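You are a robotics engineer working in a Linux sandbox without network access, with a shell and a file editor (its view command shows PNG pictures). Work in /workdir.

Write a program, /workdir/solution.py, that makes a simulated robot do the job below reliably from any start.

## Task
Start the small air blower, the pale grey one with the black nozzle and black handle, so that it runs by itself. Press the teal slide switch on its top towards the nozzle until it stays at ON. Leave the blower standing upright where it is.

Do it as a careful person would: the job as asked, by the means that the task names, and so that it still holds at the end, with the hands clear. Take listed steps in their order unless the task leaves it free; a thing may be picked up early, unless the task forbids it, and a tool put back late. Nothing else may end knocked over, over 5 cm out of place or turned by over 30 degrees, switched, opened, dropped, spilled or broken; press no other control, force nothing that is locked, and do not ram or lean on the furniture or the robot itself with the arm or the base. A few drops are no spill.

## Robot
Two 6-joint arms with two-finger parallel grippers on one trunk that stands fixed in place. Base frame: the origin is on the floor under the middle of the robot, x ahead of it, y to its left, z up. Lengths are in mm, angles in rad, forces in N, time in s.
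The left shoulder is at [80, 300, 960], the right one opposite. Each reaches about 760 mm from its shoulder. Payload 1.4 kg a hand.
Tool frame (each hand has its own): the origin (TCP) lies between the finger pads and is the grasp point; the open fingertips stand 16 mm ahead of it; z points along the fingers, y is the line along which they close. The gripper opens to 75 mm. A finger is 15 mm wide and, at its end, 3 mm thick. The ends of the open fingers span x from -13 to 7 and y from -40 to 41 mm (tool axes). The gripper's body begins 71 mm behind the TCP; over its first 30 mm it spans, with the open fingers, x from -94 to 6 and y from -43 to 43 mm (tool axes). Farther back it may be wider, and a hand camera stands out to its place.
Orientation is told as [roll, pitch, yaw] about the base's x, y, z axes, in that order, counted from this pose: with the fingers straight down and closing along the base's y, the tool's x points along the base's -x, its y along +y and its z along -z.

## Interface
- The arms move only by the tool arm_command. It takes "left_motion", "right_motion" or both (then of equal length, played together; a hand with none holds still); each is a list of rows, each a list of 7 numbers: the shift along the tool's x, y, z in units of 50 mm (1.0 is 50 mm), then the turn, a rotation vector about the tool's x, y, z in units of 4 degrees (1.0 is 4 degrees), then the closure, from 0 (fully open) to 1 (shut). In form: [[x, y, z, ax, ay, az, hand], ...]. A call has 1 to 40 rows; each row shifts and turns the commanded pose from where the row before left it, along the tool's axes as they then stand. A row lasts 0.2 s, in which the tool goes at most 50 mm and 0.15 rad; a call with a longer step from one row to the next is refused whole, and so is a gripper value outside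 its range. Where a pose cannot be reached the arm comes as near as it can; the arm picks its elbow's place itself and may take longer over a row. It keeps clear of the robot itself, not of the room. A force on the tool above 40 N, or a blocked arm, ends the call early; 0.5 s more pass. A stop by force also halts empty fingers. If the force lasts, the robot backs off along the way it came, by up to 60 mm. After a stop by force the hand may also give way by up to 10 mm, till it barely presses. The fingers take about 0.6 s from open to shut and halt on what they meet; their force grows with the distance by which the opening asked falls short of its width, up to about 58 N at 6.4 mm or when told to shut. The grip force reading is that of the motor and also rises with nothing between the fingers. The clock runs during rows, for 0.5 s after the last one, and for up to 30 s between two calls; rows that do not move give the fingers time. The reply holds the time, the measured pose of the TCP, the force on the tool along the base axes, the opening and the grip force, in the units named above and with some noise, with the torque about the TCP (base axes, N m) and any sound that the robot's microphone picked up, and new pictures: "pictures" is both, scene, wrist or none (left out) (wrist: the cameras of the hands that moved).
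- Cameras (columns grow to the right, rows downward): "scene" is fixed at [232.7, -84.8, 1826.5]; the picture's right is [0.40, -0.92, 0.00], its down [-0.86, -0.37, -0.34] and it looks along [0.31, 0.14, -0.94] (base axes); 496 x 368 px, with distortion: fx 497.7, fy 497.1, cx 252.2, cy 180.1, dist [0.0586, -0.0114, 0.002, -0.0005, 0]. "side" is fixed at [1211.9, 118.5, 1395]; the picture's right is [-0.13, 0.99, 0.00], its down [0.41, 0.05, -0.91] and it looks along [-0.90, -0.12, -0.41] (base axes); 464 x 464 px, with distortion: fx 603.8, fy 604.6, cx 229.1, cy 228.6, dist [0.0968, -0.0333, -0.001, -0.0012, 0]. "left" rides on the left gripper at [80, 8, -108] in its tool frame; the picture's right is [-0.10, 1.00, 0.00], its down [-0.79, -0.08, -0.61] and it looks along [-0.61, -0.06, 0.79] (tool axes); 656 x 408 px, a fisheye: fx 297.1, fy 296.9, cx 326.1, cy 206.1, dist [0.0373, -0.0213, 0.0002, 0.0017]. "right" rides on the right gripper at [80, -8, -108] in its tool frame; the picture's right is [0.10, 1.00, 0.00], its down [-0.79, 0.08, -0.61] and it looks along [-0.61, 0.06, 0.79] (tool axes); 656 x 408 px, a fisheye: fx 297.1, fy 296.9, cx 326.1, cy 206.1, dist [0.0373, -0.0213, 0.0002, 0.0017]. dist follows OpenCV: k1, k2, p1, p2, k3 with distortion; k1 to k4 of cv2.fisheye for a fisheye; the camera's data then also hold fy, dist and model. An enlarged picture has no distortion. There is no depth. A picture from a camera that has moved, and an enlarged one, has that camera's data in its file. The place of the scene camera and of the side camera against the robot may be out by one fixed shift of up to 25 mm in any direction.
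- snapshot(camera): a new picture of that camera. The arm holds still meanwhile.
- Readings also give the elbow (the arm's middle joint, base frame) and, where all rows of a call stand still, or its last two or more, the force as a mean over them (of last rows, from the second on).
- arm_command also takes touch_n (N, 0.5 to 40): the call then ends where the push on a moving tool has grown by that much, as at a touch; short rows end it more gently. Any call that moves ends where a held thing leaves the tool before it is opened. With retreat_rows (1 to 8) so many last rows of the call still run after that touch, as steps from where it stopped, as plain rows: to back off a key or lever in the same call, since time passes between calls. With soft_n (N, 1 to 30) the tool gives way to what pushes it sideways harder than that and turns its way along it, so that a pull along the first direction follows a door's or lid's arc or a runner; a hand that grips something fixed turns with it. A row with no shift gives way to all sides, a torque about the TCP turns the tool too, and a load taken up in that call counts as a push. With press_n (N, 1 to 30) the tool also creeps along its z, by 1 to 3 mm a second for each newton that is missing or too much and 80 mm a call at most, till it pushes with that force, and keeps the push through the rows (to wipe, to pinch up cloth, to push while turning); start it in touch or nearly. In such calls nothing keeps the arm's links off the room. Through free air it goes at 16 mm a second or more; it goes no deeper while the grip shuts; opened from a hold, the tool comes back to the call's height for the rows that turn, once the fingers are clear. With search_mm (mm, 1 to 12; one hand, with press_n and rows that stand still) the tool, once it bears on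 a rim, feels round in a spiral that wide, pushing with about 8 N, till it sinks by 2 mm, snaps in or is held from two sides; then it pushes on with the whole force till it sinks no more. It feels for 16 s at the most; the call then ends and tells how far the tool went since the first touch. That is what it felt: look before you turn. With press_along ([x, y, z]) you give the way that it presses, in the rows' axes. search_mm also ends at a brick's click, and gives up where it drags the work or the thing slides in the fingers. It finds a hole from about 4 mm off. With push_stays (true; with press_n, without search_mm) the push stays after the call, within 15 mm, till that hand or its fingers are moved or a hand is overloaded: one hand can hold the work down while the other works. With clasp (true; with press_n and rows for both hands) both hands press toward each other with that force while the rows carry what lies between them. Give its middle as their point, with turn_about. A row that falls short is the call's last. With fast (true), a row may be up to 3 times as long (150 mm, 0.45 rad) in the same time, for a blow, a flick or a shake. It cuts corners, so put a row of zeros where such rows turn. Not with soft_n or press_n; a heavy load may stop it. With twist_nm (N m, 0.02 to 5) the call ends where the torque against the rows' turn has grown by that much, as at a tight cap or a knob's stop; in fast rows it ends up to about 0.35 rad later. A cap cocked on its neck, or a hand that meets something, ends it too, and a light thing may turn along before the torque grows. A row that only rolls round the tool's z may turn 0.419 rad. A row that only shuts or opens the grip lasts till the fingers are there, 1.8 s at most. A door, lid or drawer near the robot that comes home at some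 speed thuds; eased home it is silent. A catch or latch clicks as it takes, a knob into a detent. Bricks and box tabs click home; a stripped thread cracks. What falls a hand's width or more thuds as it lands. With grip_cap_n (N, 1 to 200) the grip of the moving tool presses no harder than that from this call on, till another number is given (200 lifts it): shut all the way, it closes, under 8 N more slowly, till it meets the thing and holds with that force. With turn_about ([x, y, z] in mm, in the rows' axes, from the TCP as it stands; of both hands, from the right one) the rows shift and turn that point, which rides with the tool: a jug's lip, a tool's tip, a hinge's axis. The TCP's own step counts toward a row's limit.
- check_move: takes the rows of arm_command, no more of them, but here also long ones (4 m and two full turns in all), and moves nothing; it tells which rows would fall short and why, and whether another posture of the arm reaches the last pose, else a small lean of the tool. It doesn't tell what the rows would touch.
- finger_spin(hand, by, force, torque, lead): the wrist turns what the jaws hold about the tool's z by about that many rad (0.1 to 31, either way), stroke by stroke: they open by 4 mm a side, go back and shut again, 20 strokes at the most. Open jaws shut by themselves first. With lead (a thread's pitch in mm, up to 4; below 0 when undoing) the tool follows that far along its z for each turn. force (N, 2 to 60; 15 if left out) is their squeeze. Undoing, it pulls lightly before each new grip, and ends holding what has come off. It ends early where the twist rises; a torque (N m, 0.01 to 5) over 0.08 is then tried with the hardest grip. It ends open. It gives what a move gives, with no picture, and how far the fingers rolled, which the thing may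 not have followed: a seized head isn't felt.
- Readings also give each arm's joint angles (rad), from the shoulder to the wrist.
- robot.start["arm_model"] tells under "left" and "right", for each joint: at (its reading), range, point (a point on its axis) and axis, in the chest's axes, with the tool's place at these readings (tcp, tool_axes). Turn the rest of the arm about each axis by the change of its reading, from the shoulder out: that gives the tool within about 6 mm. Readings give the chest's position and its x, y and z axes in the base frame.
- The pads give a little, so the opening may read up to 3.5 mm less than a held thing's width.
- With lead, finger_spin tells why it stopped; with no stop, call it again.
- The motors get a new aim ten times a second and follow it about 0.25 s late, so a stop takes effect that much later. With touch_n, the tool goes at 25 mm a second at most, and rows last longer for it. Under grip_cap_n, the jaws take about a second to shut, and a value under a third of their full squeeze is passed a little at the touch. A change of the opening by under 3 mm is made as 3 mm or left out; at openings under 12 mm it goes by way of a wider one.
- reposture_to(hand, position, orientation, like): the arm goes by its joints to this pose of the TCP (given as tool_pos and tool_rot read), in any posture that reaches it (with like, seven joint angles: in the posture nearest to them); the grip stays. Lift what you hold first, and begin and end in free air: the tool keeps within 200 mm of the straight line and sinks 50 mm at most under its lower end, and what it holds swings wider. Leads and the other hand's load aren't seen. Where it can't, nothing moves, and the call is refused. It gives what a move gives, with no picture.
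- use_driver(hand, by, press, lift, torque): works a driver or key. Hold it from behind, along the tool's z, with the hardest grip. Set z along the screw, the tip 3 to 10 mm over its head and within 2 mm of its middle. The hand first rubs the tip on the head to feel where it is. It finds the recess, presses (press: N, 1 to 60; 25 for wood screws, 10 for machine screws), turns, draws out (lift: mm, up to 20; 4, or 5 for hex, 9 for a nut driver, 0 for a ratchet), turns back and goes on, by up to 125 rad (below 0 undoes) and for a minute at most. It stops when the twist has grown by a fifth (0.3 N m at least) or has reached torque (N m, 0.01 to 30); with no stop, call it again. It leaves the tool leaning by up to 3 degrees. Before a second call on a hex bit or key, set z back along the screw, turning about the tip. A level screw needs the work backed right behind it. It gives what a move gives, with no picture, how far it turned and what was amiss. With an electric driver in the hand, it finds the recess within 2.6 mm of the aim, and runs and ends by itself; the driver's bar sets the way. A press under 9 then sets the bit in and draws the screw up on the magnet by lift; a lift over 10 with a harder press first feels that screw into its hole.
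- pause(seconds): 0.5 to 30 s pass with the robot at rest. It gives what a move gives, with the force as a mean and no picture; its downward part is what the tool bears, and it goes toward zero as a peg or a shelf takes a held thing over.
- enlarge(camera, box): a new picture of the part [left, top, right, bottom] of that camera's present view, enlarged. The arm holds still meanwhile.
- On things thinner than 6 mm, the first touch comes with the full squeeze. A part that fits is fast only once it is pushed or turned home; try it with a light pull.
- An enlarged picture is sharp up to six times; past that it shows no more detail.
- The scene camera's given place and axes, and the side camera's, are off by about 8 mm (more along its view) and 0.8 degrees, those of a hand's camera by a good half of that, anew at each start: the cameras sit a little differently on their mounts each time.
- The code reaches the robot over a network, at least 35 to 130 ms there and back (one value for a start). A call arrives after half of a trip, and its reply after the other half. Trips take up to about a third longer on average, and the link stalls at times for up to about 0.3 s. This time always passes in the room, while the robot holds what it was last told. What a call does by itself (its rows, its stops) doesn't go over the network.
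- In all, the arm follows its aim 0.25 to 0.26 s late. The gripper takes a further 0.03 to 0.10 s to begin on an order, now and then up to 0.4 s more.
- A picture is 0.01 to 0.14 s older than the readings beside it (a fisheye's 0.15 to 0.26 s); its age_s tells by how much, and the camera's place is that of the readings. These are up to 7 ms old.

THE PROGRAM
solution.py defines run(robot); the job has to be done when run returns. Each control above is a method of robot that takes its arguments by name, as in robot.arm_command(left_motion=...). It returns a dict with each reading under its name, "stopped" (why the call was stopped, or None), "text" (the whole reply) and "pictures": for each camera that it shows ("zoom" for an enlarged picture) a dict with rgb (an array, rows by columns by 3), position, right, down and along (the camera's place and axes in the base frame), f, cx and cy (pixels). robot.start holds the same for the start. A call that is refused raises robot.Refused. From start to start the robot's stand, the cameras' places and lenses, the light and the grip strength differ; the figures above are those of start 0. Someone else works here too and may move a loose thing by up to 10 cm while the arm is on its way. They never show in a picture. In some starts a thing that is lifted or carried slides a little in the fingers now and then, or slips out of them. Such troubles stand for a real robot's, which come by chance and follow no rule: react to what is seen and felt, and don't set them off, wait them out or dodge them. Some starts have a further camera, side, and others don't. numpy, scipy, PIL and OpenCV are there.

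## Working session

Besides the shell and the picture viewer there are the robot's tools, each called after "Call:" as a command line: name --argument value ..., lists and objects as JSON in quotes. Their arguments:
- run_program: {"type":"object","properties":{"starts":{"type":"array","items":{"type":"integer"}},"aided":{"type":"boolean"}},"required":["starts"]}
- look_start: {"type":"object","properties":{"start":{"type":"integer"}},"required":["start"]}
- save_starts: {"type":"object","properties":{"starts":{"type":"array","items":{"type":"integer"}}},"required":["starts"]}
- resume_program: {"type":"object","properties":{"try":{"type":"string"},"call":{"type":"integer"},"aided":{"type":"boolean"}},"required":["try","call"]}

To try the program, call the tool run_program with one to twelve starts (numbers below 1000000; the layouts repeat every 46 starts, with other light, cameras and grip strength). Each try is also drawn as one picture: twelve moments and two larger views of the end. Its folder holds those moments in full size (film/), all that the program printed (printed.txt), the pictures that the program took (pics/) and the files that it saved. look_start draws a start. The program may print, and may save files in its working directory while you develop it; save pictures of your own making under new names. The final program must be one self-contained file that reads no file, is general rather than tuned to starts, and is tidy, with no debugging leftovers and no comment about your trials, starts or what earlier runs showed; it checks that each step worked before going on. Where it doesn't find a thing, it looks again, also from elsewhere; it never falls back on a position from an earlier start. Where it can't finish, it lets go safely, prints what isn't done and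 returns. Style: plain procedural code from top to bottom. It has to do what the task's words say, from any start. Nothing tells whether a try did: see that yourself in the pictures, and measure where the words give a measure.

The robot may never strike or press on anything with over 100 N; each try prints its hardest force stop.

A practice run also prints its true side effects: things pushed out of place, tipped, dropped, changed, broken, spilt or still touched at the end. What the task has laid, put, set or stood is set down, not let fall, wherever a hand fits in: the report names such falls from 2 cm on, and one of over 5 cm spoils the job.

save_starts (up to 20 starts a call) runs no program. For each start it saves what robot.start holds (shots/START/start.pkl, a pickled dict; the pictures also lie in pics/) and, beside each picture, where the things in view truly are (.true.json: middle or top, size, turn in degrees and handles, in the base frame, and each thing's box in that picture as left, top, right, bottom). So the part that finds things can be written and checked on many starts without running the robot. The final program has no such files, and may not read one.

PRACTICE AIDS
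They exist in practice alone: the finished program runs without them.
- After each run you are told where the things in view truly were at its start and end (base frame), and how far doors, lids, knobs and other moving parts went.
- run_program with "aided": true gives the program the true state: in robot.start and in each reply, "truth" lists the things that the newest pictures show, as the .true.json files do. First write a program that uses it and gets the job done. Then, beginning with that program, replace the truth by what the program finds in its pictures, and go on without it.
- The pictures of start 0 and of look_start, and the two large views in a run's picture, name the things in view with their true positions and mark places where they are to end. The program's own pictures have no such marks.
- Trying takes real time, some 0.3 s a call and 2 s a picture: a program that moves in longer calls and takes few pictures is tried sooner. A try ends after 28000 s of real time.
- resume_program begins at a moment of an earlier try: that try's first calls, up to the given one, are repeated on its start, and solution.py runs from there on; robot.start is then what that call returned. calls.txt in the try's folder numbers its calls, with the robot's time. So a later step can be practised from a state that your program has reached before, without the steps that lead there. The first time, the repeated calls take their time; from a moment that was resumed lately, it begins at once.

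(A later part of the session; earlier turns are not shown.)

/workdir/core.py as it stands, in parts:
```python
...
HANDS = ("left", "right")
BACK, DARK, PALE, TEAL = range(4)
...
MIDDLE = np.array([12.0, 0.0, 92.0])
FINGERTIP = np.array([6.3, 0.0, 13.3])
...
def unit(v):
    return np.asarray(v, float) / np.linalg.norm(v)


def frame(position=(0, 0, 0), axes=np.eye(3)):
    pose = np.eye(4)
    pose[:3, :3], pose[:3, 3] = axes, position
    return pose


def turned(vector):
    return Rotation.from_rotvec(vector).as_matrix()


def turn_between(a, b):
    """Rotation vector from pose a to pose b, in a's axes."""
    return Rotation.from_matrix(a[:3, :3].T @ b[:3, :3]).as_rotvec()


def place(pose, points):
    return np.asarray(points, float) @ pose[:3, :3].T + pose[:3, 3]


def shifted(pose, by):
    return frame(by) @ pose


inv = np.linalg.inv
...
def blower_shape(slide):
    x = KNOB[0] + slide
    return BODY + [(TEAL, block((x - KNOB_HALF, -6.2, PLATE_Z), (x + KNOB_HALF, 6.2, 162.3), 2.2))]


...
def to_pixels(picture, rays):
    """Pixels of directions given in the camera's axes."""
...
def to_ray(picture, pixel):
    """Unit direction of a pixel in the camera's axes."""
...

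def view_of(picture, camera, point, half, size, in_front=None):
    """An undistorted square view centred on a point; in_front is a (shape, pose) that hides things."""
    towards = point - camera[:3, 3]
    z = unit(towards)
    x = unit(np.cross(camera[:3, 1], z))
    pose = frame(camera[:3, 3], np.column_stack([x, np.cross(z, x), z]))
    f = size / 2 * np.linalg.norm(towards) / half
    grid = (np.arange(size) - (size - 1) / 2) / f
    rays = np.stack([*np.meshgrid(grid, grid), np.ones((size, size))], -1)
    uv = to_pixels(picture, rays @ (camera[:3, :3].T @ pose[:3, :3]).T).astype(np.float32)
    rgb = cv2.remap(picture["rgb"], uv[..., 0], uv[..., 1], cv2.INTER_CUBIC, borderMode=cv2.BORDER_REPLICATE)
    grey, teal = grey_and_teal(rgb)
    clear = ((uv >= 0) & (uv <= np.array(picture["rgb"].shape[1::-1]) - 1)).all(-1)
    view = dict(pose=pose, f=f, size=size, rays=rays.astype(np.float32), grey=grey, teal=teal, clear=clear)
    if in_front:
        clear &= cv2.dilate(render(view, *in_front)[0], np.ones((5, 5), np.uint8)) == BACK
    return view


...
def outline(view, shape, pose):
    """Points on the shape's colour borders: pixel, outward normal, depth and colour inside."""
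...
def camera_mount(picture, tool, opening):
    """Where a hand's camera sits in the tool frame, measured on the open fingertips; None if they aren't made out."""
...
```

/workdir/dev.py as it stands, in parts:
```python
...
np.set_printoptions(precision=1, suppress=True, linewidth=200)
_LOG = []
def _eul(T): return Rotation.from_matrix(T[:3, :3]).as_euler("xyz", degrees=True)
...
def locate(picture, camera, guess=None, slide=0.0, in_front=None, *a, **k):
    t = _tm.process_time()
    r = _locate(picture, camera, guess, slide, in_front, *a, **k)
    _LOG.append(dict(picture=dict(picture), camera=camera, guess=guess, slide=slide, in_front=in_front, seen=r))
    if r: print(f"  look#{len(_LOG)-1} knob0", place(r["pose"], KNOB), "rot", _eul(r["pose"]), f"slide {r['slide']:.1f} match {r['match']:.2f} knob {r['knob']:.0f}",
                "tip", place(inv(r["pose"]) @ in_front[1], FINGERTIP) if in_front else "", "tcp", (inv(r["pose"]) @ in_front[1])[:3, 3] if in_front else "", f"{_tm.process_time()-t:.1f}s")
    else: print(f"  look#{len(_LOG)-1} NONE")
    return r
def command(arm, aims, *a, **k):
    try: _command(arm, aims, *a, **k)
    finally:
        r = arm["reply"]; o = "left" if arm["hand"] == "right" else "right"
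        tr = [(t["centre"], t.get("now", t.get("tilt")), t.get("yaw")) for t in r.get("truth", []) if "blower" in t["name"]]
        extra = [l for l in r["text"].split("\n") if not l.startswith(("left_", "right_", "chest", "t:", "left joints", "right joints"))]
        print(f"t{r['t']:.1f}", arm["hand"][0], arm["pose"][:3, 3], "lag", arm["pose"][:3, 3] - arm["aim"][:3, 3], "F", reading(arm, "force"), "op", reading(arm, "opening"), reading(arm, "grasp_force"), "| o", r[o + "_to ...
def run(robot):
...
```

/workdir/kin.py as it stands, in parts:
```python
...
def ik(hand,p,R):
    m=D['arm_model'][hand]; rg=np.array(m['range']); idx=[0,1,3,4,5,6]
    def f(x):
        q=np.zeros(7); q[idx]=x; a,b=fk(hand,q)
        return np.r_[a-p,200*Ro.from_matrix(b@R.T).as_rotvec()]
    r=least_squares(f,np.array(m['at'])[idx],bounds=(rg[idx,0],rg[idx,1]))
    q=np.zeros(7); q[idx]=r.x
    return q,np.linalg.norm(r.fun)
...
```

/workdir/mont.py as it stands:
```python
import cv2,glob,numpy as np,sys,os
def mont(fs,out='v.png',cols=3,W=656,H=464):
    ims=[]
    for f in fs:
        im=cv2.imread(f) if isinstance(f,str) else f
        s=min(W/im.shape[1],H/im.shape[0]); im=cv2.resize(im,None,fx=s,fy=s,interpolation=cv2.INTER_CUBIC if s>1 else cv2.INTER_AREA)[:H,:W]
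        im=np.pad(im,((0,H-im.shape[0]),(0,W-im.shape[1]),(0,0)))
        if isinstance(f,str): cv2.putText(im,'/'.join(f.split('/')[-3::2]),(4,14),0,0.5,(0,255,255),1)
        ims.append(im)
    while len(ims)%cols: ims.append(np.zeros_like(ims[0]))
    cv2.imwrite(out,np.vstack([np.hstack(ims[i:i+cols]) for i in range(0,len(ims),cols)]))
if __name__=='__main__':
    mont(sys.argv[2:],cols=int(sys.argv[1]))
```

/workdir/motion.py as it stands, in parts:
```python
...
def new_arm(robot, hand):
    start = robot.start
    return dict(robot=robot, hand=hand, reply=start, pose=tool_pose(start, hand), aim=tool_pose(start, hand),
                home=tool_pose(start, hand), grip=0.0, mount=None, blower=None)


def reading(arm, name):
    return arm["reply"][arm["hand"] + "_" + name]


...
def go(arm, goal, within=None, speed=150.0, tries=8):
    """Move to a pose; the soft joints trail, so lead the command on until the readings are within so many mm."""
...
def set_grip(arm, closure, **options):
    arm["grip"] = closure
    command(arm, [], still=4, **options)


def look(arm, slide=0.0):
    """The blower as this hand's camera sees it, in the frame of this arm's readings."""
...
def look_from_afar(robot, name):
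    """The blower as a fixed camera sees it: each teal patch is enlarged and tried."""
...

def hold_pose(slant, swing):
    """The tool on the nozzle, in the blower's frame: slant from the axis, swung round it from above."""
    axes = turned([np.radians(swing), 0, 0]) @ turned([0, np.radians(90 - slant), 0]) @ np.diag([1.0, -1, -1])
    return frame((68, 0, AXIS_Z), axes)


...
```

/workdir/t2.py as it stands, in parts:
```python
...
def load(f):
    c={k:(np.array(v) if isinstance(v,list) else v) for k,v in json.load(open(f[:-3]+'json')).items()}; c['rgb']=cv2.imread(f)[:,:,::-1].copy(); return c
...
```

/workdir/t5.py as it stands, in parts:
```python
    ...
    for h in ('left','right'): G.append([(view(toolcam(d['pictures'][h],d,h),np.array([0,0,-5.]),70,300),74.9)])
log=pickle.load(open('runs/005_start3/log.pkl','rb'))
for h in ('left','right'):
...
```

```bash
cd /workdir; cat runs/006_start0/printed.txt | cut -c1-210; cat > showlog.py <<'E'
import sys,pickle,cv2,numpy as np
from core import *
from mont import mont
def draw(l,seen='log',half=115,size=340,k=1.5,centre=MIDDLE):
    r=l['seen'] if seen=='log' else seen
    pose=r['pose'] if r else l['guess']; cam=l['camera']
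    pt=place(pose,centre) if pose is not None else cam[:3,3]+cam[:3,:3]@to_ray(l['picture'],np.array(l['picture']['rgb'].shape[1::-1])/2)*1000
    v=view_of(l['picture'],cam,pt,half,size,l['in_front'])
    uv=to_pixels(l['picture'],v['rays']@(cam[:3,:3].T@v['pose'][:3,:3]).T).astype(np.float32)
    im=cv2.remap(l['picture']['rgb'],uv[...,0],uv[...,1],cv2.INTER_CUBIC)[:,:,::-1]
    im=((im/255)**0.7*255).astype(np.uint8); im[~v['clear'],0]=np.minimum(255,im[~v['clear'],0].astype(int)+50)
    im=cv2.resize(im,None,fx=k,fy=k,interpolation=cv2.INTER_CUBIC)
    if pose is not None:
        px,n,d,c=outline(v,blower_shape(r['slide'] if r else l['slide']),pose)
        for p,cc in list(zip(px,c))[::2]: im[int((p[1]+.5)*k),int((p[0]+.5)*k)]={DARK:(0,255,255),PALE:(255,0,0),TEAL:(0,0,255)}[int(cc)]
    return im
if __name__=='__main__':
    L=pickle.load(open(sys.argv[1]+'/log.pkl','rb')); ids=[int(a) for a in sys.argv[2:]] or range(len(L)); ims=[]
    for i in ids:
        im=draw(L[i]); r=L[i]['seen']; cv2.putText(im,f"{i} "+(f"m{r['match']:.2f} s{r['slide']:.1f}" if r else 'NONE'),(4,16),0,0.6,(0,255,0),2); ims.append(im)
    mont(ims,cols=4,W=510,H=510)
E
python3 showlog.py runs/006_start0 0 1 2 4 5 6 9 11 13 15 20 24
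```

```text
  look#0 knob0 [605.9  -8.3 931.8] rot [  0.   -0.  -89.4] slide -0.3 match 0.81 knob 40 tip  tcp  0.6s
t2.4 r [ 396.1 -300.   948.5] lag [-1.2 -0.2 -6.9] F [0.2, -0.6, -0.9] op 75.0 0.1 | o [397.1, 300.3, 886.2] [0.8, -0.6, 0.4] [([620.0, 12.0, 918.0], 0.0, None), ([620.0, -23.0, 837.0], 0, -90.0)] 
t7.0 r [ 534.4 -116.9  951.2] lag [-2.8 -0.8 -1.4] F [-2.5, -0.1, 0.7] op 75.0 0.1 | o [397.1, 300.3, 886.2] [0.5, 0.7, -0.4] [([620.0, 12.0, 918.0], 0.0, None), ([620.0, -23.0, 837.0], 0, -90.0)] 
  look#1 knob0 [628.    9.9 911.6] rot [ -3.3   1.2 -93.3] slide -2.0 match 0.75 knob 29 tip [113.8 -77.2 187.5] tcp [119.  -88.6 195.3] 0.8s
t9.2 r [592.1 -82.4 904.2] lag [-3.1 -3.6  3.2] F [-4.4, -1.8, 1.1] op 75.0 0.2 | o [397.1, 300.4, 886.2] [0.2, 1.3, 0.2] [([620.0, 12.0, 918.0], 0.0, None), ([620.0, -23.0, 837.0], 0, -90.0)] 
t9.9 r [595.4 -77.8 898.5] lag [-2.9 -2.7  0.6] F [-7.3, -3.4, 1.7] op 75.0 0.1 | o [397.1, 300.4, 886.2] [-0.9, -0.2, 0.5] [([620.0, 12.0, 918.0], 0.0, None), ([620.0, -23.0, 837.0], 0, -90.0)] 
  look#2 NONE
t12.4 r [623.  -67.6 883.9] lag [-1.8 -1.   4.6] F [-8.4, -2.9, 1.8] op 75.0 0.0 | o [397.1, 300.4, 886.2] [-0.2, -0.6, 0.4] [([620.0, 12.0, 918.0], 0.0, None), ([620.0, -23.0, 837.0], 0, -90.0)] 
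t13.2 r [622.2 -68.6 879.9] lag [-1.4 -0.3  4.5] F [-4.9, -1.3, 0.8] op 75.0 0.0 | o [397.1, 300.4, 886.2] [-0.8, 0.7, 0.7] [([620.0, 12.0, 918.0], 0.0, None), ([620.0, -23.0, 837.0], 0, -90.0)] 
  look#3 knob0 [624.   11.9 916.4] rot [ -2.6   0.7 -90.8] slide -2.0 match 0.60 knob 14 tip [ 64.7  12.2 114.2] tcp [ 69.    0.8 122.5] 0.9s
t14.9 r [621.4 -66.8 881.5] lag [-1.6  0.6  0.6] F [1.5, 1.9, -0.6] op 75.0 0.1 | o [397.1, 300.3, 886.2] [0.3, -0.2, 0.2] [([620.0, 12.0, 918.0], 0.0, None), ([620.0, -23.0, 837.0], 0, -90.0)] 
t15.6 r [621.5 -67.5 881.9] lag [-1.7  0.7 -3. ] F [-2.6, -0.5, -1.6] op 75.0 0.1 | o [397.1, 300.4, 886.2] [0.6, -1.4, 0.8] [([620.0, 12.0, 918.0], 0.0, None), ([620.0, -23.0, 837.0], 0, -90.0)] 
t16.4 r [621.5 -68.  882.3] lag [-1.8  0.4 -6.1] F [-1.6, 0.9, -2.0] op 75.0 0.1 | o [397.1, 300.3, 886.1] [-0.5, 0.4, 0.5] [([620.0, 12.0, 918.0], 0.0, None), ([620.0, -23.0, 837.0], 0, -90.0)] 
t17.1 r [622.  -67.7 883.2] lag [-1.4  0.4 -8.3] F [3.5, 0.9, -1.8] op 75.0 0.1 | o [397.1, 300.4, 886.2] [-1.1, 0.4, 0.3] [([620.0, 12.0, 918.0], 0.0, None), ([620.0, -23.0, 837.0], 0, -90.0)] 
t17.9 r [622.1 -67.8 883.7] lag [ -1.    0.3 -10.1] F [3.0, 1.3, -2.6] op 75.0 0.0 | o [397.1, 300.4, 886.2] [0.9, 0.0, 0.5] [([620.0, 12.0, 918.0], 0.0, None), ([620.0, -23.0, 837.0], 0, -90.0)] 
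t18.7 r [621.6 -68.7 885.5] lag [ -1.   -0.7 -10. ] F [-0.3, 0.6, -3.1] op 75.0 0.1 | o [397.1, 300.4, 886.2] [0.4, 0.4, 0.3] [([620.0, 12.0, 918.0], 0.0, None), ([620.0, -23.0, 837.0], 0, -90.0)] 
t19.4 r [623.1 -68.  887.9] lag [ 0.5 -1.  -7.5] F [5.1, 1.2, -0.7] op 75.0 0.1 | o [397.1, 300.4, 886.1] [0.7, 0.3, -0.5] [([620.0, 12.0, 918.0], 0.0, None), ([620.0, -23.0, 837.0], 0, -90.0)] 
t20.2 r [622.  -67.8 886.5] lag [ 0.9 -1.1 -6.5] F [3.4, 0.2, -1.5] op 75.0 0.0 | o [397.1, 300.4, 886.1] [0.4, -0.1, 0.1] [([620.0, 12.0, 918.0], 0.0, None), ([620.0, -23.0, 837.0], 0, -90.0)] 
  look#4 NONE
t24.8 r [621.8 -67.8 886.4] lag [ 0.7 -1.1 -6.6] F [3.3, 0.4, 0.5] op 19.8 28.5 | o [397.1, 300.4, 886.1] [1.1, -0.8, -0.2] [([620.0, 13.0, 918.0], 0.0, None), ([621.0, -23.0, 837.0], 1, -89.0)] 
  look#5 knob0 [623.6   9.8 917.4] rot [ -2.1   0.8 -91.2] slide 0.0 match 0.74 knob 0 tip [ 61.4  12.2 119.9] tcp [ 66.1   1.  128.2] 0.5s
t26.6 l [396.8 300.6 970.7] lag [-0.3  0.1 -5.5] F [-1.0, -0.4, -3.1] op 0.0 44.7 | o [621.8, -67.9, 886.3] [2.8, 0.5, 0.6] [([620.0, 12.0, 918.0], -0.0, None), ([621.0, -23.0, 837.0], 1, -89.0)] 
t29.6 l [ 595.8   60.4 1003.7] lag [-2.8  4.1  3.6] F [-8.5, 1.9, -1.9] op 0.0 44.5 | o [621.7, -68.0, 886.3] [3.0, 0.7, 0.5] [([620.0, 12.0, 918.0], -0.0, None), ([621.0, -23.0, 837.0], 1, -89.0)] 
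  look#6 knob0 [616.5   6.9 921.8] rot [ -1.8  -3.3 -86.7] slide 0.3 match 0.85 knob 29 tip [-58.2 -15.8 228.8] tcp [-61.9 -20.3 242.3] 0.5s
t31.3 l [608.7  52.7 957.7] lag [0.5 0.1 9.9] F [0.0, -0.3, 1.7] op 0.0 44.7 | o [621.7, -68.0, 886.3] [3.2, 0.7, -0.5] [([620.0, 12.0, 918.0], -0.0, None), ([621.0, -23.0, 837.0], 1, -89.0)] 
t32.1 l [608.9  51.9 947. ] lag [ 1.2 -0.7  9.1] F [-0.5, -0.3, 1.5] op 0.0 44.8 | o [621.7, -68.0, 886.3] [3.0, 1.0, -0.2] [([620.0, 12.0, 918.0], -0.0, None), ([621.0, -23.0, 837.0], 1, -89.0)] 
  look#7 knob0 [619.6  10.8 921.1] rot [ -1.9  -3.3 -86.6] slide 0.3 match 0.91 knob 41 tip [-47.7  -4.8 172.7] tcp [-52.   -9.2 186. ] 0.2s
t33.3 l [610.7  50.5 931.5] lag [ 0.8 -0.9  9.3] F [-4.9, 0.9, 1.6] op 0.0 44.6 | o [621.7, -68.0, 886.3] [3.9, 1.0, -0.5] [([620.0, 12.0, 918.0], -0.0, None), ([621.0, -23.0, 837.0], 1, -89.0)] 
  look#8 knob0 [619.8  11.7 922.5] rot [ -2.   -3.3 -86.6] slide 0.9 match 0.91 knob 36 tip [-46.3  -2.9 155.6] tcp [-50.6  -7.2 169. ] 0.2s
t34.5 l [612.5  43.  926.6] lag [1.1 7.6 3.1] F [-8.8, 5.0, -1.0] op 0.0 44.8 | o [621.9, -68.7, 886.2] [2.3, 0.9, 0.9] [([620.0, 12.0, 918.0], -0.0, None), ([621.0, -24.0, 837.0], 0, -89.0)] 
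t35.5 l [613.  39. 929.] lag [ 1.9 12.  -0.7] F [-6.5, 3.6, -0.5] op 0.0 45.3 | o [622.4, -69.8, 885.8] [3.3, 0.4, -0.3] [([621.0, 10.0, 918.0], 0.0, None), ([622.0, -25.0, 837.0], 0, -89.0)] 
t36.2 l [613.4  37.4 929.7] lag [ 3.  14.8 -3.8] F [-4.0, 4.5, -2.1] op 0.0 45.0 | o [622.4, -70.5, 886.1] [5.3, 1.1, -0.6] [([621.0, 9.0, 918.0], 0.0, None), ([622.0, -26.0, 837.0], 0, -89.0)] 
t37.0 l [613.3  37.1 929.9] lag [ 4.1 17.3 -6.7] F [0.1, 2.6, 0.5] op 0.0 44.3 | o [622.5, -70.6, 885.9] [3.1, -0.1, -0.6] [([621.0, 9.0, 918.0], 0.0, None), ([622.0, -26.0, 837.0], 0, -89.0)] 
t37.8 l [613.7  36.1 930. ] lag [ 5.6 18.9 -9.4] F [0.7, 1.8, -1.0] op 0.0 44.4 | o [622.6, -71.0, 885.9] [2.9, -0.4, -0.4] [([621.0, 8.0, 918.0], 0.0, None), ([622.0, -26.0, 837.0], 0, -89.0)] 
t38.5 l [613.9  34.8 931.2] lag [  7.3  19.1 -11. ] F [4.1, 0.0, -0.7] op 0.0 44.5 | o [623.0, -72.1, 885.6] [3.0, -0.4, -0.7] [([622.0, 7.0, 918.0], 0.0, None), ([622.0, -28.0, 837.0], 0, -88.0)] 
t39.3 l [613.4  34.4 931.6] lag [  8.4  18.9 -12.2] F [7.0, 0.7, 0.5] op 0.0 44.2 | o [623.1, -72.5, 885.5] [2.7, 0.0, -0.9] [([622.0, 7.0, 918.0], 0.0, None), ([622.0, -28.0, 837.0], 0, -88.0)] 
t40.0 l [613.3  34.3 931.7] lag [  9.5  18.6 -13.3] F [1.8, 2.3, -1.6] op 0.0 44.5 | o [623.1, -72.6, 885.5] [3.1, -0.4, 0.5] [([622.0, 6.0, 918.0], 0.0, None), ([622.0, -28.0, 837.0], 0, -88.0)] 
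  look#9 knob0 [618.9   1.8 924.3] rot [ -2.1  -2.6 -86.5] slide 0.6 match 0.90 knob 36 tip [-39.9   0.5 153.5] tcp [-44.4  -3.9 166.8] 0.2s
t41.2 l [602.5   4.1 947.8] lag [ 0.5  1.2 -0.5] F [-12.7, 5.2, -2.7] op 0.0 45.0 | o [623.6, -73.4, 885.4] [3.8, 0.5, 0.2] [([621.0, 5.0, 918.0], 0.6, None), ([622.0, -28.0, 837.0], 1, -88.0)] 
  look#10 knob0 [615.   -3.2 925. ] rot [ -2.4  -2.5 -86.6] slide 0.9 match 0.92 knob 42 tip [-14.   -8.7 167.4] tcp [-19.  -13.  180.6] 0.2s
t42.7 l [610.2  14.1 942. ] lag [-0.9 -3.2  6.4] F [1.0, -0.5, 1.5] op 0.0 44.8 | o [623.4, -73.0, 885.5] [3.7, 0.6, 0.3] [([621.0, 5.0, 918.0], 0.6, None), ([622.0, -28.0, 837.0], 1, -88.0)] 
  look#11 knob0 [619.6   6.1 921.6] rot [ -1.9  -2.2 -85.7] slide 0.8 match 0.89 knob 37 tip [-15.1  -5.3 165.1] tcp [-19.8  -9.5 178.4] 0.2s
t43.7 l [613.3  15.9 940.1] lag [ 0.6 -2.8 11.2] F [-9.2, 4.3, -1.3] op 0.0 44.4 | o [623.0, -72.4, 885.7] [3.0, 1.0, 0.6] [([621.0, 6.0, 918.0], 0.7, None), ([622.0, -28.0, 837.0], 0, -88.0)] 
  look#12 knob0 [620.1   6.8 921. ] rot [ -1.8  -2.3 -85.6] slide 1.1 match 0.91 knob 34 tip [-16.3  -2.4 164. ] tcp [-20.8  -6.7 177.3] 0.2s
t44.8 l [613.5  14.3 939.8] lag [ 2.1 -1.  15.6] F [-6.3, 2.1, 1.2] op 0.0 44.4 | o [622.8, -71.9, 885.9] [3.9, 0.2, 0.5] [([621.0, 7.0, 918.0], 0.7, None), ([622.0, -28.0, 837.0], 0, -88.0)] 
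  look#13 knob0 [618.6   4.8 920.7] rot [ -1.9  -2.8 -86.3] slide 1.2 match 0.90 knob 32 tip [-16.5  -0.6 164.1] tcp [-20.9  -5.1 177.4] 0.2s
t45.8 l [616.2  10.8 940.1] lag [ 6.1  0.3 20.1] F [-3.3, 1.8, 1.8] op 0.0 45.0 | o [622.9, -71.9, 885.7] [2.7, 0.8, -0.3] [([621.0, 7.0, 918.0], 0.7, None), ([622.0, -27.0, 837.0], 0, -88.0)] 
  look#14 knob0 [617.4   3.8 921.1] rot [ -2.   -2.8 -86.6] slide 1.0 match 0.91 knob 37 tip [-13.7   3.  164. ] tcp [-18.1  -1.5 177.3] 0.2s
t46.9 l [614.    4.  939.1] lag [ 7.7 -2.2 23.5] F [-11.9, 5.8, -0.3] op 0.0 44.8 | o [622.8, -71.9, 885.7] [3.4, 0.9, -0.8] [([621.0, 7.0, 918.0], 0.7, None), ([622.0, -27.0, 837.0], 0, -88.0)] 
  look#15 knob0 [617.5   3.7 919.7] rot [ -1.9  -2.8 -86.7] slide 0.9 match 0.91 knob 37 tip [ -7.1   0.3 163.9] tcp [-11.6  -4.1 177.2] 0.2s
t48.0 l [614.8   3.1 939. ] lag [ 9.9 -2.7 26.7] F [-2.8, 0.4, 4.9] op 0.0 44.6 | o [622.8, -71.9, 885.7] [3.1, -0.3, 0.0] [([621.0, 7.0, 918.0], 0.7, None), ([622.0, -27.0, 837.0], 0, -88.0)] 
  look#16 knob0 [617.2   4.2 919.7] rot [ -1.9  -2.9 -86.6] slide 1.0 match 0.93 knob 39 tip [ -5.7   1.3 163.8] tcp [-10.1  -3.1 177.1] 0.2s
t49.0 l [612.1  -1.3 934.9] lag [ 9.3 -4.5 25.6] F [-2.8, 2.0, 2.4] op 0.0 44.7 | o [622.8, -71.9, 885.7] [2.3, 0.9, 0.0] [([621.0, 7.0, 918.0], 0.3, None), ([622.0, -27.0, 837.0], 0, -88.0)] 
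  look#17 knob0 [617.3   5.  920.2] rot [ -1.9  -2.8 -86.5] slide 0.7 match 0.90 knob 36 tip [ -1.   -1.8 158.7] tcp [ -5.3  -6.1 172.1] 0.2s
t50.1 l [612.2  -2.  934.1] lag [ 8.6 -4.1 23.6] F [-9.1, 4.2, 0.6] op 0.0 44.1 | o [622.7, -71.9, 885.7] [2.7, 0.1, -0.1] [([621.0, 7.0, 918.0], 0.3, None), ([622.0, -27.0, 837.0], 0, -88.0)] 
  look#18 knob0 [617.4   4.5 919.6] rot [ -2.   -2.7 -86.5] slide 0.7 match 0.91 knob 39 tip [ -0.9  -1.8 158.6] tcp [ -5.2  -6.  172. ] 0.2s
t51.2 l [611.7  -3.4 933.1] lag [ 7.2 -2.1 20.5] F [-8.4, 4.4, 0.0] op 0.0 44.1 | o [622.7, -71.9, 885.7] [2.1, 0.6, 0.1] [([621.0, 7.0, 918.0], 0.3, None), ([622.0, -27.0, 837.0], 0, -88.0)] 
  look#19 knob0 [617.3   4.7 919.9] rot [ -2.   -2.9 -86.5] slide 0.7 match 0.92 knob 35 tip [  0.5  -2.3 157.1] tcp [ -3.6  -6.5 170.5] 0.2s
t52.3 l [611.5  -6.3 930.6] lag [ 5.4  0.1 14.7] F [-12.6, 5.8, -0.5] op 0.0 44.8 | o [622.7, -71.8, 885.7] [3.0, 0.3, 0.4] [([621.0, 7.0, 918.0], 0.3, None), ([622.0, -27.0, 837.0], 0, -88.0)] 
  look#20 knob0 [617.1   4.5 919.9] rot [ -2.2  -2.7 -86.5] slide 0.5 match 0.92 knob 44 tip [  3.1  -2.5 154.5] tcp [ -1.   -6.6 168. ] 0.2s
t54.0 l [608.7   8.4 931.6] lag [  2.9 -18.1   9.5] F [7.7, -5.1, 1.8] op 0.0 44.6 | o [619.8, -65.6, 886.5] [1.8, -0.1, 0.0] [([616.0, 17.0, 918.0], -0.0, None), ([617.0, -18.0, 837.0], 1, -88.0)] 
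  look#21 knob0 [614.6  19.1 921.1] rot [ -1.9  -3.1 -85.8] slide 0.2 match 0.92 knob 42 tip [  3.4  -2.8 154.4] tcp [ -1.2  -7.  167.7] 0.1s
t55.5 l [611.3  68.  968. ] lag [  1.   -0.6 -11.9] F [10.6, -3.6, 1.2] op 0.0 44.3 | o [617.9, -61.2, 887.5] [3.2, 0.8, 0.3] [([614.0, 23.0, 918.0], 0.0, None), ([615.0, -14.0, 838.0], 1, -88.0)] 
  look#22 knob0 [613.6  20.8 926.6] rot [ -1.4  -4.4 -86.1] slide 0.4 match 0.90 knob 38 tip [-52.2   3.7 189.2] tcp [-56.   -0.3 202.9] 0.1s
t57.5 r [619.5 -63.5 887.2] lag [-1.6  3.2 -5.8] F [1.8, 0.9, -1.2] op 74.8 0.1 | o [610.8, 67.3, 968.0] [4.2, -1.0, -0.1] [([614.0, 19.0, 918.0], 0.0, None), ([615.0, -16.0, 837.0], 0, -88.0)] 
  look#23 knob0 [613.9  16.3 923.8] rot [ -1.6  -2.9 -86.3] slide 0.4 match 0.89 knob 39 tip [-57.3   3.5 191.2] tcp [-61.5  -0.5 204.8] 0.2s
  look#24 NONE
t59.9 r [554.9 -94.9 939.1] lag [ 2.7  1.3 -0. ] F [3.6, 2.6, 0.4] op 74.8 0.0 | o [610.8, 67.3, 968.2] [3.7, -2.2, -0.8] [([614.0, 19.0, 918.0], 0.0, None), ([615.0, -16.0, 837.0], 0, -88.0)] 
  look#25 knob0 [600.4  -1.5 931.4] rot [  0.   -0.  -87.7] slide -0.3 match 0.79 knob 38 tip  tcp  0.9s
```

View /workdir/v.png

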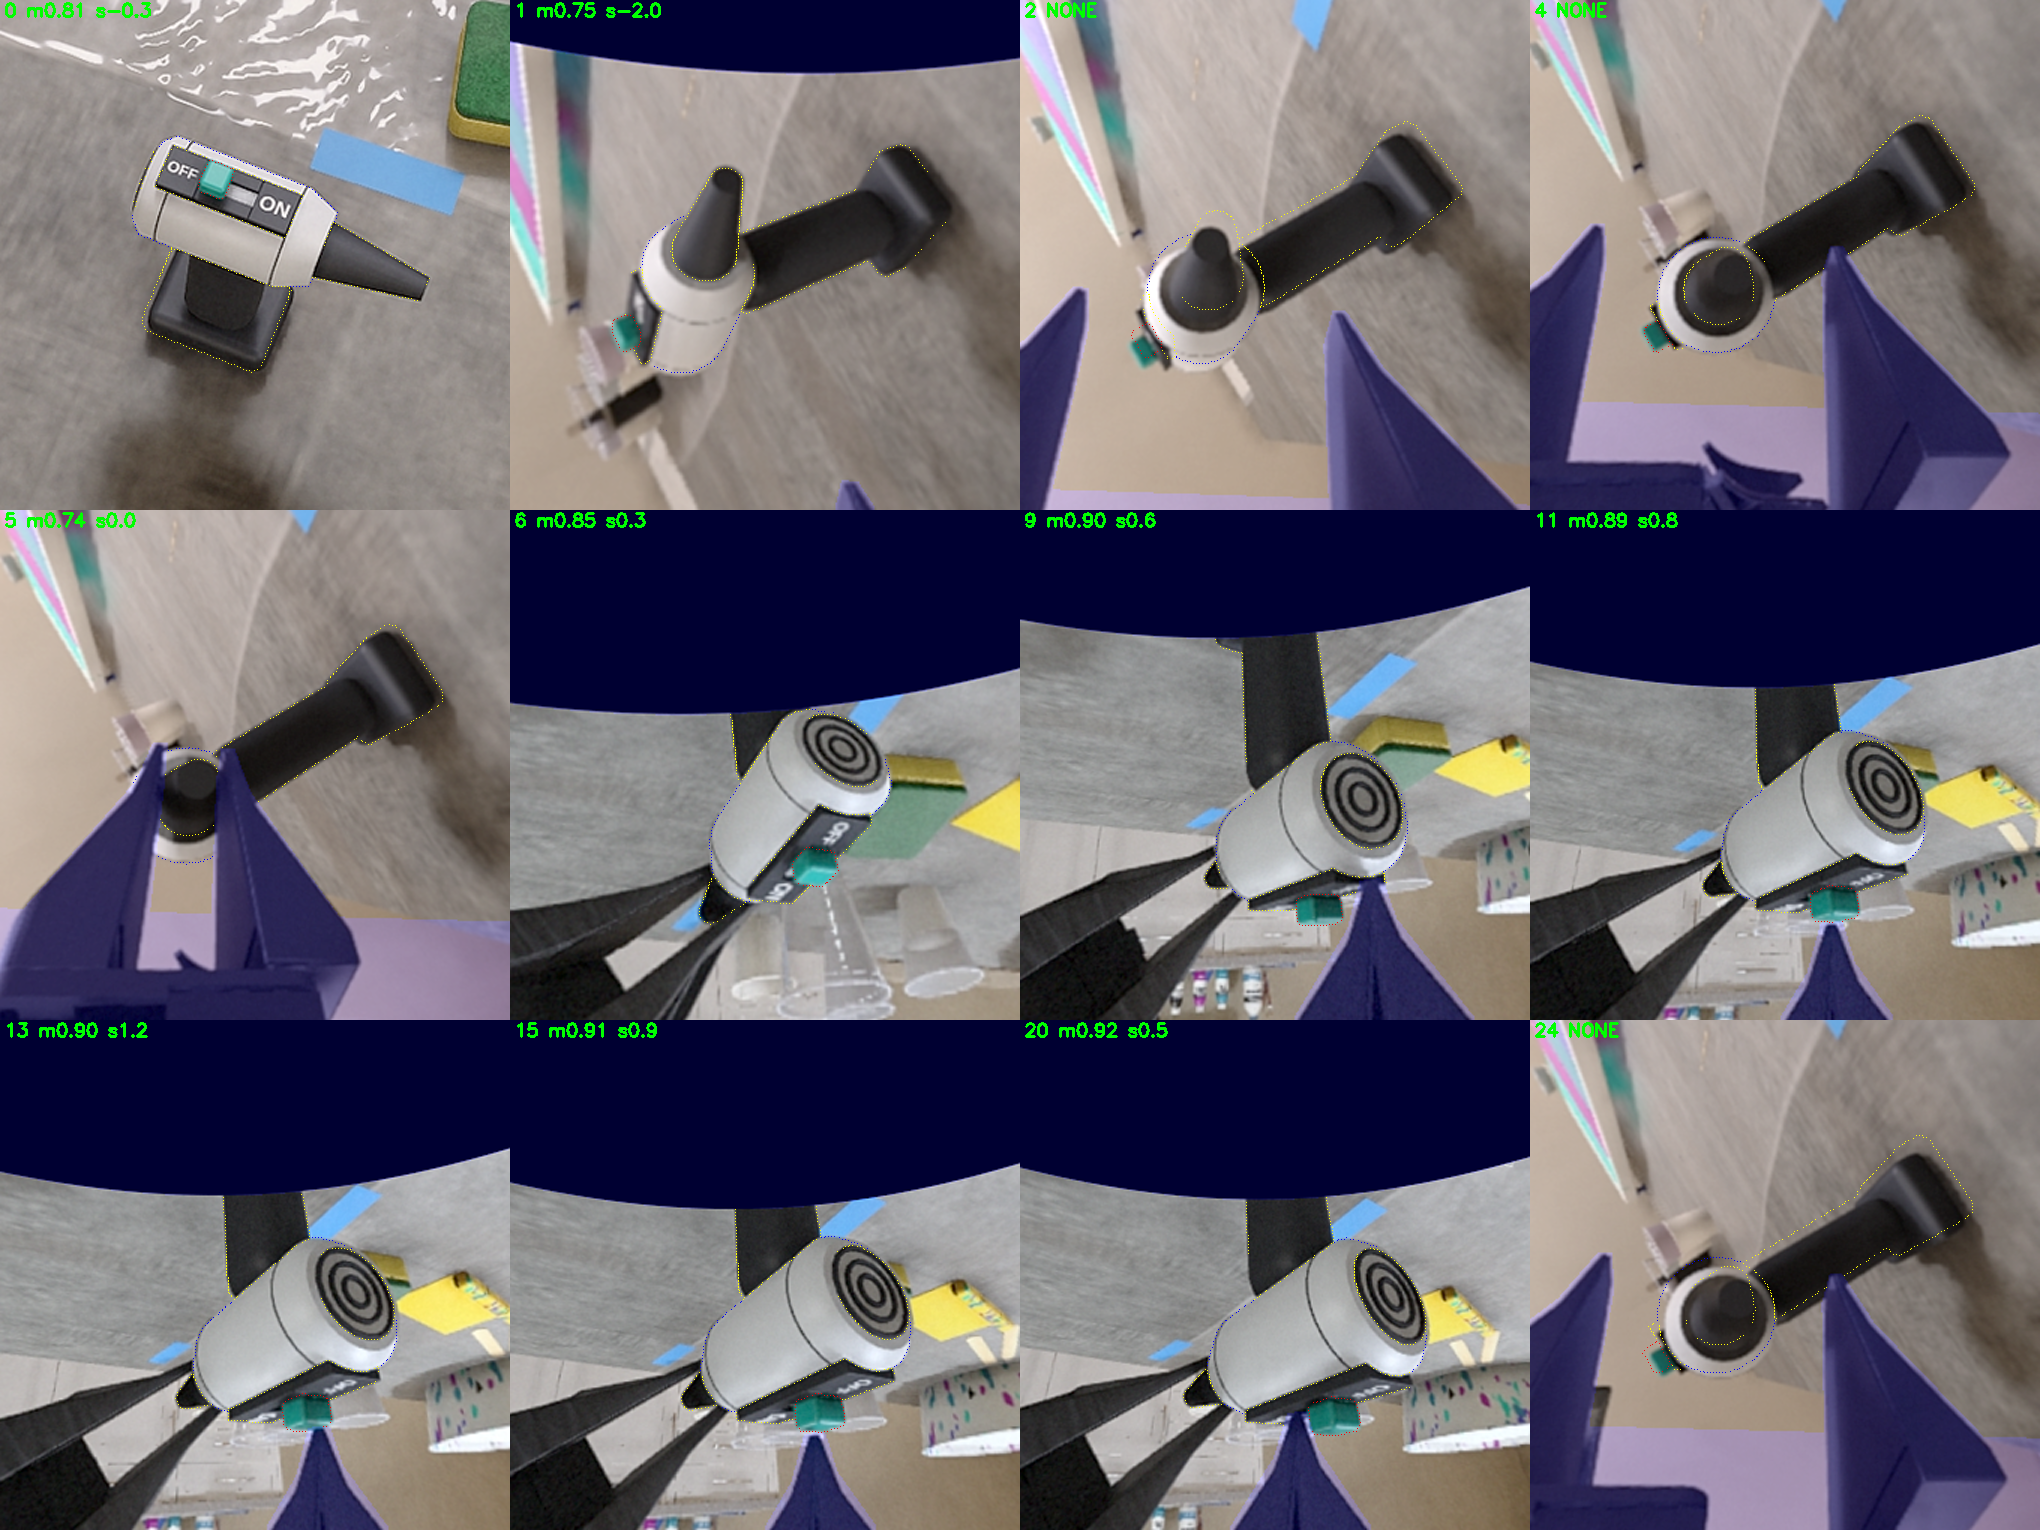

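View /workdir/runs/006_start0/film.png

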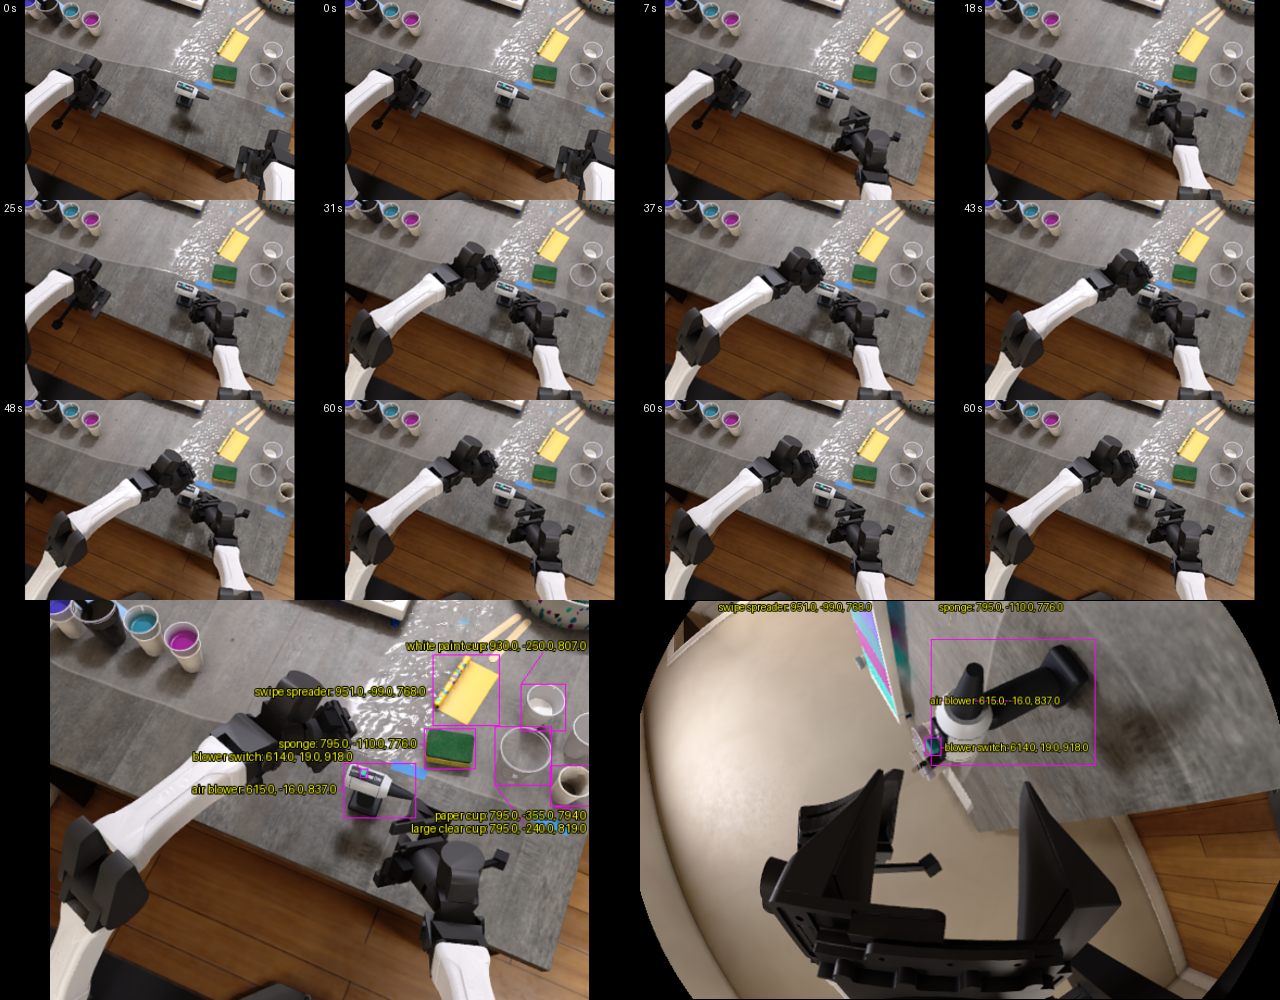

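```bash
cd /workdir; python3 - <<'E'
s=open('motion.py').read()
s=s[:s.index('def hold_pose')]
s+='''def joint_angles(model, chest, pose):
    """The joint angles that give a tool pose, and how far (mm) they leave it unmet."""
    ranges, at = np.array(model["range"]), np.array(model["at"])
    free = np.flatnonzero(ranges[:, 1] > ranges[:, 0])

    def unmet(angles):
        tool = chest
        for i, angle in zip(free, angles):
            point = np.array(model["point"][i])
            tool = tool @ frame(point, turned(unit(model["axis"][i]) * (angle - at[i]))) @ frame(-point)
        tool = tool @ frame(model["tcp"], np.array(model["tool_axes"]).T)
        return np.r_[tool[:3, 3] - pose[:3, 3], 200 * turn_between(tool, pose)]

    result = least_squares(unmet, at[free], bounds=ranges[free].T)
    return result.x, np.linalg.norm(result.fun)


def pinch_pose(tilt, side=1, lean=15.5, front=(40.2, 0, 142.0), shut=47.5):
    """The tool, in the blower's frame, whose front fingertip meets the housing's shoulder as the knob reaches ON."""
    axes = turned([0, np.radians(lean), 0]) @ turned([0, 0, side * np.pi / 2]) @ turned([0, -np.radians(tilt), 0]) @ np.diag([-1.0, 1, -1])
    return frame(np.array(front) - axes @ (FINGERTIP - [0, side * shut / 2, 0]), axes)
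'''
open('motion.py','w').write(s)
s=open('dev.py').read()
s=s.replace('''"tip", place(inv(r["pose"]) @ in_front[1], FINGERTIP) if in_front else "", "tcp", (inv(r["pose"]) @ in_front[1])[:3, 3] if in_front else "",''','''"tips", place(inv(r["pose"]) @ in_front[1], [FINGERTIP + [0, s * _OP[0] / 2, 0] for s in (1, -1)]).ravel() if in_front else "",''')
s=s.replace('_LOG = []','_LOG = []; _OP = [75]')
s=s.replace('''"| o", r[o + "_tool_pos"], r[o + "_force"], tr''','''"jl", 1000 * (np.delete(reading(arm, "joint angles"), 2) - qc), "q", (1000 * np.delete(reading(arm, "joint angles"), 2)).astype(int), tr''')
s=s.replace('''        tr = [''','''        _OP[0] = reading(arm, "opening"); st = arm["robot"].start
        qc = joint_angles(st["arm_model"][arm["hand"]], frame(st["chest position"], np.array(st["chest axes"]).T), arm["aim"])[0]
        tr = [''')
open('dev.py','w').write(s)
E
cat > main.py <<'E'


def run(robot):
    P = new_arm(robot, "left")
    P["mount"] = camera_mount(robot.start["pictures"]["left"], P["pose"], reading(P, "opening"))
    P["blower"] = look_from_afar(robot, "scene")["pose"]
    pinch = pinch_pose(62)
    go(P, shifted(P["pose"], (0, 0, 120)))
    go(P, P["blower"] @ shifted(pinch, (0, -70, 50))); look(P)
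    go(P, P["blower"] @ shifted(pinch, (0, 0, 30)), 3); look(P)
    go(P, P["blower"] @ shifted(pinch, (0, 0, 15)), 1.5); look(P)
    go(P, P["blower"] @ shifted(pinch, (0, 0, 7)), 1); look(P)
    go(P, P["blower"] @ shifted(pinch, (0, 0, 3)), 1); look(P)
    go(P, P["blower"] @ pinch, 0.7); look(P)
    slide = 0
    for op in (68, 62, 58, 54, 50, 46, 43):
        set_grip(P, 1 - op / 75); s = look(P, slide)
        slide = s["slide"] if s else slide
        robot.enlarge(camera="left", box=[240, 110, 420, 250])
    for op in (50, 60, 75):
        set_grip(P, 1 - op / 75); look(P, slide)
    go(P, shifted(P["pose"], (0, 0, 60))); look(P, slide)
    go(P, shifted(P["pose"], (-120, 100, 0)))
    print(robot.pause(seconds=2)["text"])
    look_from_afar(robot, "scene")
E
cat core.py motion.py main.py dev.py > solution.py; python3 -c "
from solution import *
import kin
T=pinch_pose(62); print(T)
for op in (75,60,47.5): print(place(T,[FINGERTIP+[0,s*op/2,0] for s in (1,-1)]))
for x,y in ((420,0),(520,0),(620,0),(620,50),(720,0),(720,50),(690,-70),(690,120)):
  B=frame((x,y,760),turned([0,0,-np.pi/2]))
  for h in HANDS:
    print(x,y,h,[(t,round(kin.ik(h,(B@pinch_pose(t))[:3,3],(B@pinch_pose(t))[:3,:3])[0][3],2).item()) for t in (40,50,60,70,80)], (kin.ik(h,(B@pinch_pose(60))[:3,3],(B@pinch_pose(60))[:3,:3])[0]*100).round())
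"
```

```text
[[ -0.2  -1.   -0.1  20.5]
 [ -0.5   0.    0.9  -8.8]
 [ -0.9   0.3  -0.5 159.7]
 [  0.    0.    0.    1. ]]
[[-18.8   0.  158.4]
 [ 53.4  -0.  138.3]]
[[-11.6   0.  156.4]
 [ 46.2  -0.  140.3]]
[[ -5.6   0.  154.7]
 [ 40.2   0.  142. ]]
420 0 left [(40, 1.22), (50, 1.48), (60, 1.72), (70, 1.94), (80, 2.12)] [ 99.  49.   0. 172.  29. 250.  51.]
420 0 right [(40, 1.92), (50, 2.08), (60, 2.22), (70, 2.34), (80, 2.43)] [ 82.  18.   0. 222. -22. 215.  67.]
520 0 left [(40, 0.54), (50, 1.09), (60, 1.42), (70, 1.66), (80, 1.84)] [ 82.  69.   0. 142.  23. 238.  31.]
520 0 right [(40, 1.5), (50, 1.72), (60, 1.9), (70, 2.04), (80, 2.13)] [ 64.  43.   0. 190. -20. 200.  56.]
620 0 left [(40, 0.24), (50, 0.24), (60, 0.82), (70, 1.2), (80, 1.43)] [ 69. 103.   0.  82.  41. 228.  18.]
620 0 right [(40, 0.78), (50, 1.18), (60, 1.43), (70, 1.61), (80, 1.73)] [ 52.  72.   0. 143.  -5. 189.  49.]
620 50 left [(40, 0.24), (50, 0.66), (60, 1.15), (70, 1.44), (80, 1.63)] [ 61.  86.   0. 115.  21. 222.  13.]
620 50 right [(40, 0.24), (50, 0.93), (60, 1.23), (70, 1.43), (80, 1.55)] [ 60.  83.   0. 123.   6. 196.  54.]
720 0 left [(40, 0.24), (50, 0.24), (60, 0.24), (70, 0.24), (80, 0.63)] [ 58. 139.   0.  24.  43. 215.   3.]
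720 0 right [(40, 0.24), (50, 0.24), (60, 0.47), (70, 0.94), (80, 1.13)] [ 44. 124.   0.  47.  39. 182.  45.]
720 50 left [(40, 0.24), (50, 0.24), (60, 0.24), (70, 0.61), (80, 1.0)] [ 52. 136.   0.  24.  50. 213.   2.]
720 50 right [(40, 0.24), (50, 0.24), (60, 0.24), (70, 0.57), (80, 0.87)] [ 51. 137.   0.  24.  44. 188.  48.]
690 -70 left [(40, 0.24), (50, 0.24), (60, 0.24), (70, 0.24), (80, 0.24)] [ 69. 140.   0.  24.  41. 222.   7.]
690 -70 right [(40, 0.24), (50, 0.81), (60, 1.19), (70, 1.41), (80, 1.55)] [ 34.  86.   0. 119.   3. 173.  40.]
690 120 left [(40, 0.24), (50, 0.24), (60, 0.95), (70, 1.28), (80, 1.48)] [ 44.  98.   0.  95.  23. 208.   0.]
690 120 right [(40, 0.24), (50, 0.24), (60, 0.24), (70, 0.24), (80, 0.6)] [ 63. 138.   0.  24.  42. 197.  53.]
```

Call:
run_program --starts '[0]' --aided true

```text
start 0: the program ran to its end; ended at 59 s after 72 calls; force stops 0; side effects: none; picture: runs/007_start0/film.png
truly, at the start (base frame, mm): blower switch middle [620.0, 12.0, 918.0], slid to 0.0 (shut 0.0, open 12.0); air blower middle [620.0, -23.0, 837.0], turned -90.0 degrees; large clear cup middle [795.0, -240.0, 819.0], turned -90.0 degrees; paper cup middle [795.0, -355.0, 794.0], turned -90.0 degrees; magenta paint cup middle [780.0, 496.0, 813.0], turned -90.0 degrees; paper cup middle [780.0, 496.0, 794.0], turned -90.0 degrees
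truly, at the end (base frame, mm): blower switch middle [620.0, 1.0, 918.0], slid to 12.0 (shut 0.0, open 12.0); air blower middle [619.0, -22.0, 837.0], turned -90.0 degrees; toothpick middle [829.0, 141.0, 761.0], turned -94.0 degrees; large clear cup middle [795.0, -240.0, 819.0], turned -90.0 degrees; sponge middle [795.0, -110.0, 776.0]; paper cup middle [795.0, -355.0, 794.0], turned -90.0 degrees
truly, parts that move: blower switch slides from 0 (shut) to 12 (open) mm: 0 at the start, 0 to 12.1 on the way, 12 at the end
 7.1] F [-4.8, 5.0, 0.0] op 49.9 0.2 jl [ -0.2  -5.2  -2.8 -11.5  10.    3.4] q [ 689  965  983  239 2279  223] [([620.0, -3.0, 918.0], 12.0, None), ([620.0, -24.0, 837.0], 1, -90.0)] 
  look#14 knob0 [618.2   7.5 918.8] rot [  1.7  -3.4 -88.5] slide 11.6 match 0.86 knob 13 tips [ -8.2   0.6 154.   40.2   0.2 141.9] 0.7s
t50.9 l [611.3 -23.7 921.7] lag [ 2.7 -0.8  7. ] F [-1.9, 0.2, 0.6] op 59.8 0.0 jl [ -1.2  -7.2  -2.8 -11.5   5.    3.4] q [ 688  963  983  239 2274  223] [([620.0, 1.0, 918.0], 12.0, None), ([619.0, -22.0, 837.0], 0, -90.0)] 
  look#15 knob0 [618.5  11.6 917.9] rot [  1.7  -4.4 -89. ] slide 11.5 match 0.88 knob 15 tips [ -8.6   0.9 155.6  49.2   0.9 140.2] 0.2s
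t52.7 l [611.1 -24.5 922. ] lag [ 2.5 -1.6  7.3] F [-1.4, 1.1, 1.2] op 74.8 0.0 jl [ -0.2  -7.2  -2.8 -14.5   5.   -1.6] q [ 689  963  983  236 2274  218] [([620.0, 1.0, 918.0], 12.0, None), ([619.0, -22.0, 837.0], 0, -90.0)] 
  look#16 knob0 [618.2  10.9 917.5] rot [  1.4  -4.4 -89.1] slide 11.9 match 0.87 knob 18 tips [-15.6   1.3 158.2  56.6   1.3 138.9] 0.2s
t54.4 l [611.3 -23.6 981.7] lag [ 0.2  0.9 -0.3] F [-3.4, 3.8, -0.3] op 74.8 0.0 jl [-1.6 -0.  -1.6  5.7 -1.6  0.6] q [ 688  958  754  475 2272  220] [([620.0, 1.0, 918.0], 12.0, None), ([619.0, -22.0, 837.0], 0, -90.0)] 
  look#17 knob0 [619.7   7.3 917.6] rot [  0.7  -4.7 -89.3] slide 12.0 match 0.89 knob 39 tips [-15.4   0.7 218.1  56.8   1.1 198.3] 0.2s
t56.7 l [493.2  73.9 978.6] lag [ 1.9 -2.5 -3.1] F [3.6, -3.1, -0.5] op 74.8 0.0 jl [  2.6  19.  -19.6  14.7   0.6  -0.1] q [ 688  291 1833   75 2271  218] [([620.0, 1.0, 918.0], 12.0, None), ([619.0, -22.0, 837.0], 0, -90.0)] 
t: 59.2
left_tool_pos: [493.1, 73.9, 978.5]
left_tool_rot: [0.408, -1.06, -0.342]
left_force: [2.8, -2.6, 0.3]
left_mean force: [3.5, -2.97, 0.55]
left_ft_torque: [0.05, 0.09, 0.0]
left_opening: 74.8
left_grasp_force: 0.0
left_joint angles: [0.688, 0.291, 0.0, 1.834, 0.075, 2.271, 0.218]
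left_elbow: [134.0, 239.1, 1212.9]
right_tool_pos: [397.4, -299.7, 885.5]
right_tool_rot: [-0.007, -0.004, 0.009]
right_force: [0.2, -0.8, -0.5]
right_mean force: [-0.16, -0.02, 0.0]
right_ft_torque: [-0.01, -0.02, -0.01]
right_opening: 75.0
right_grasp_force: 0.1
right_joint angles: [0.003, 0.464, 0.0, 1.628, 1.045, 1.578, -0.005]
right_elbow: [197.9, -299.0, 1196.0]
chest position: [0.0, 0.2, 959.9]
chest axes: [[1.0, 0.0, 0.0], [0.0, 1.0, 0.0], [0.0, 0.0, 1.0]]
  look#18 knob0 [605.7  -7.4 931.4] rot [  0.   -0.  -89.8] slide 12.0 match 0.81 knob 37 tips  0.9s
```

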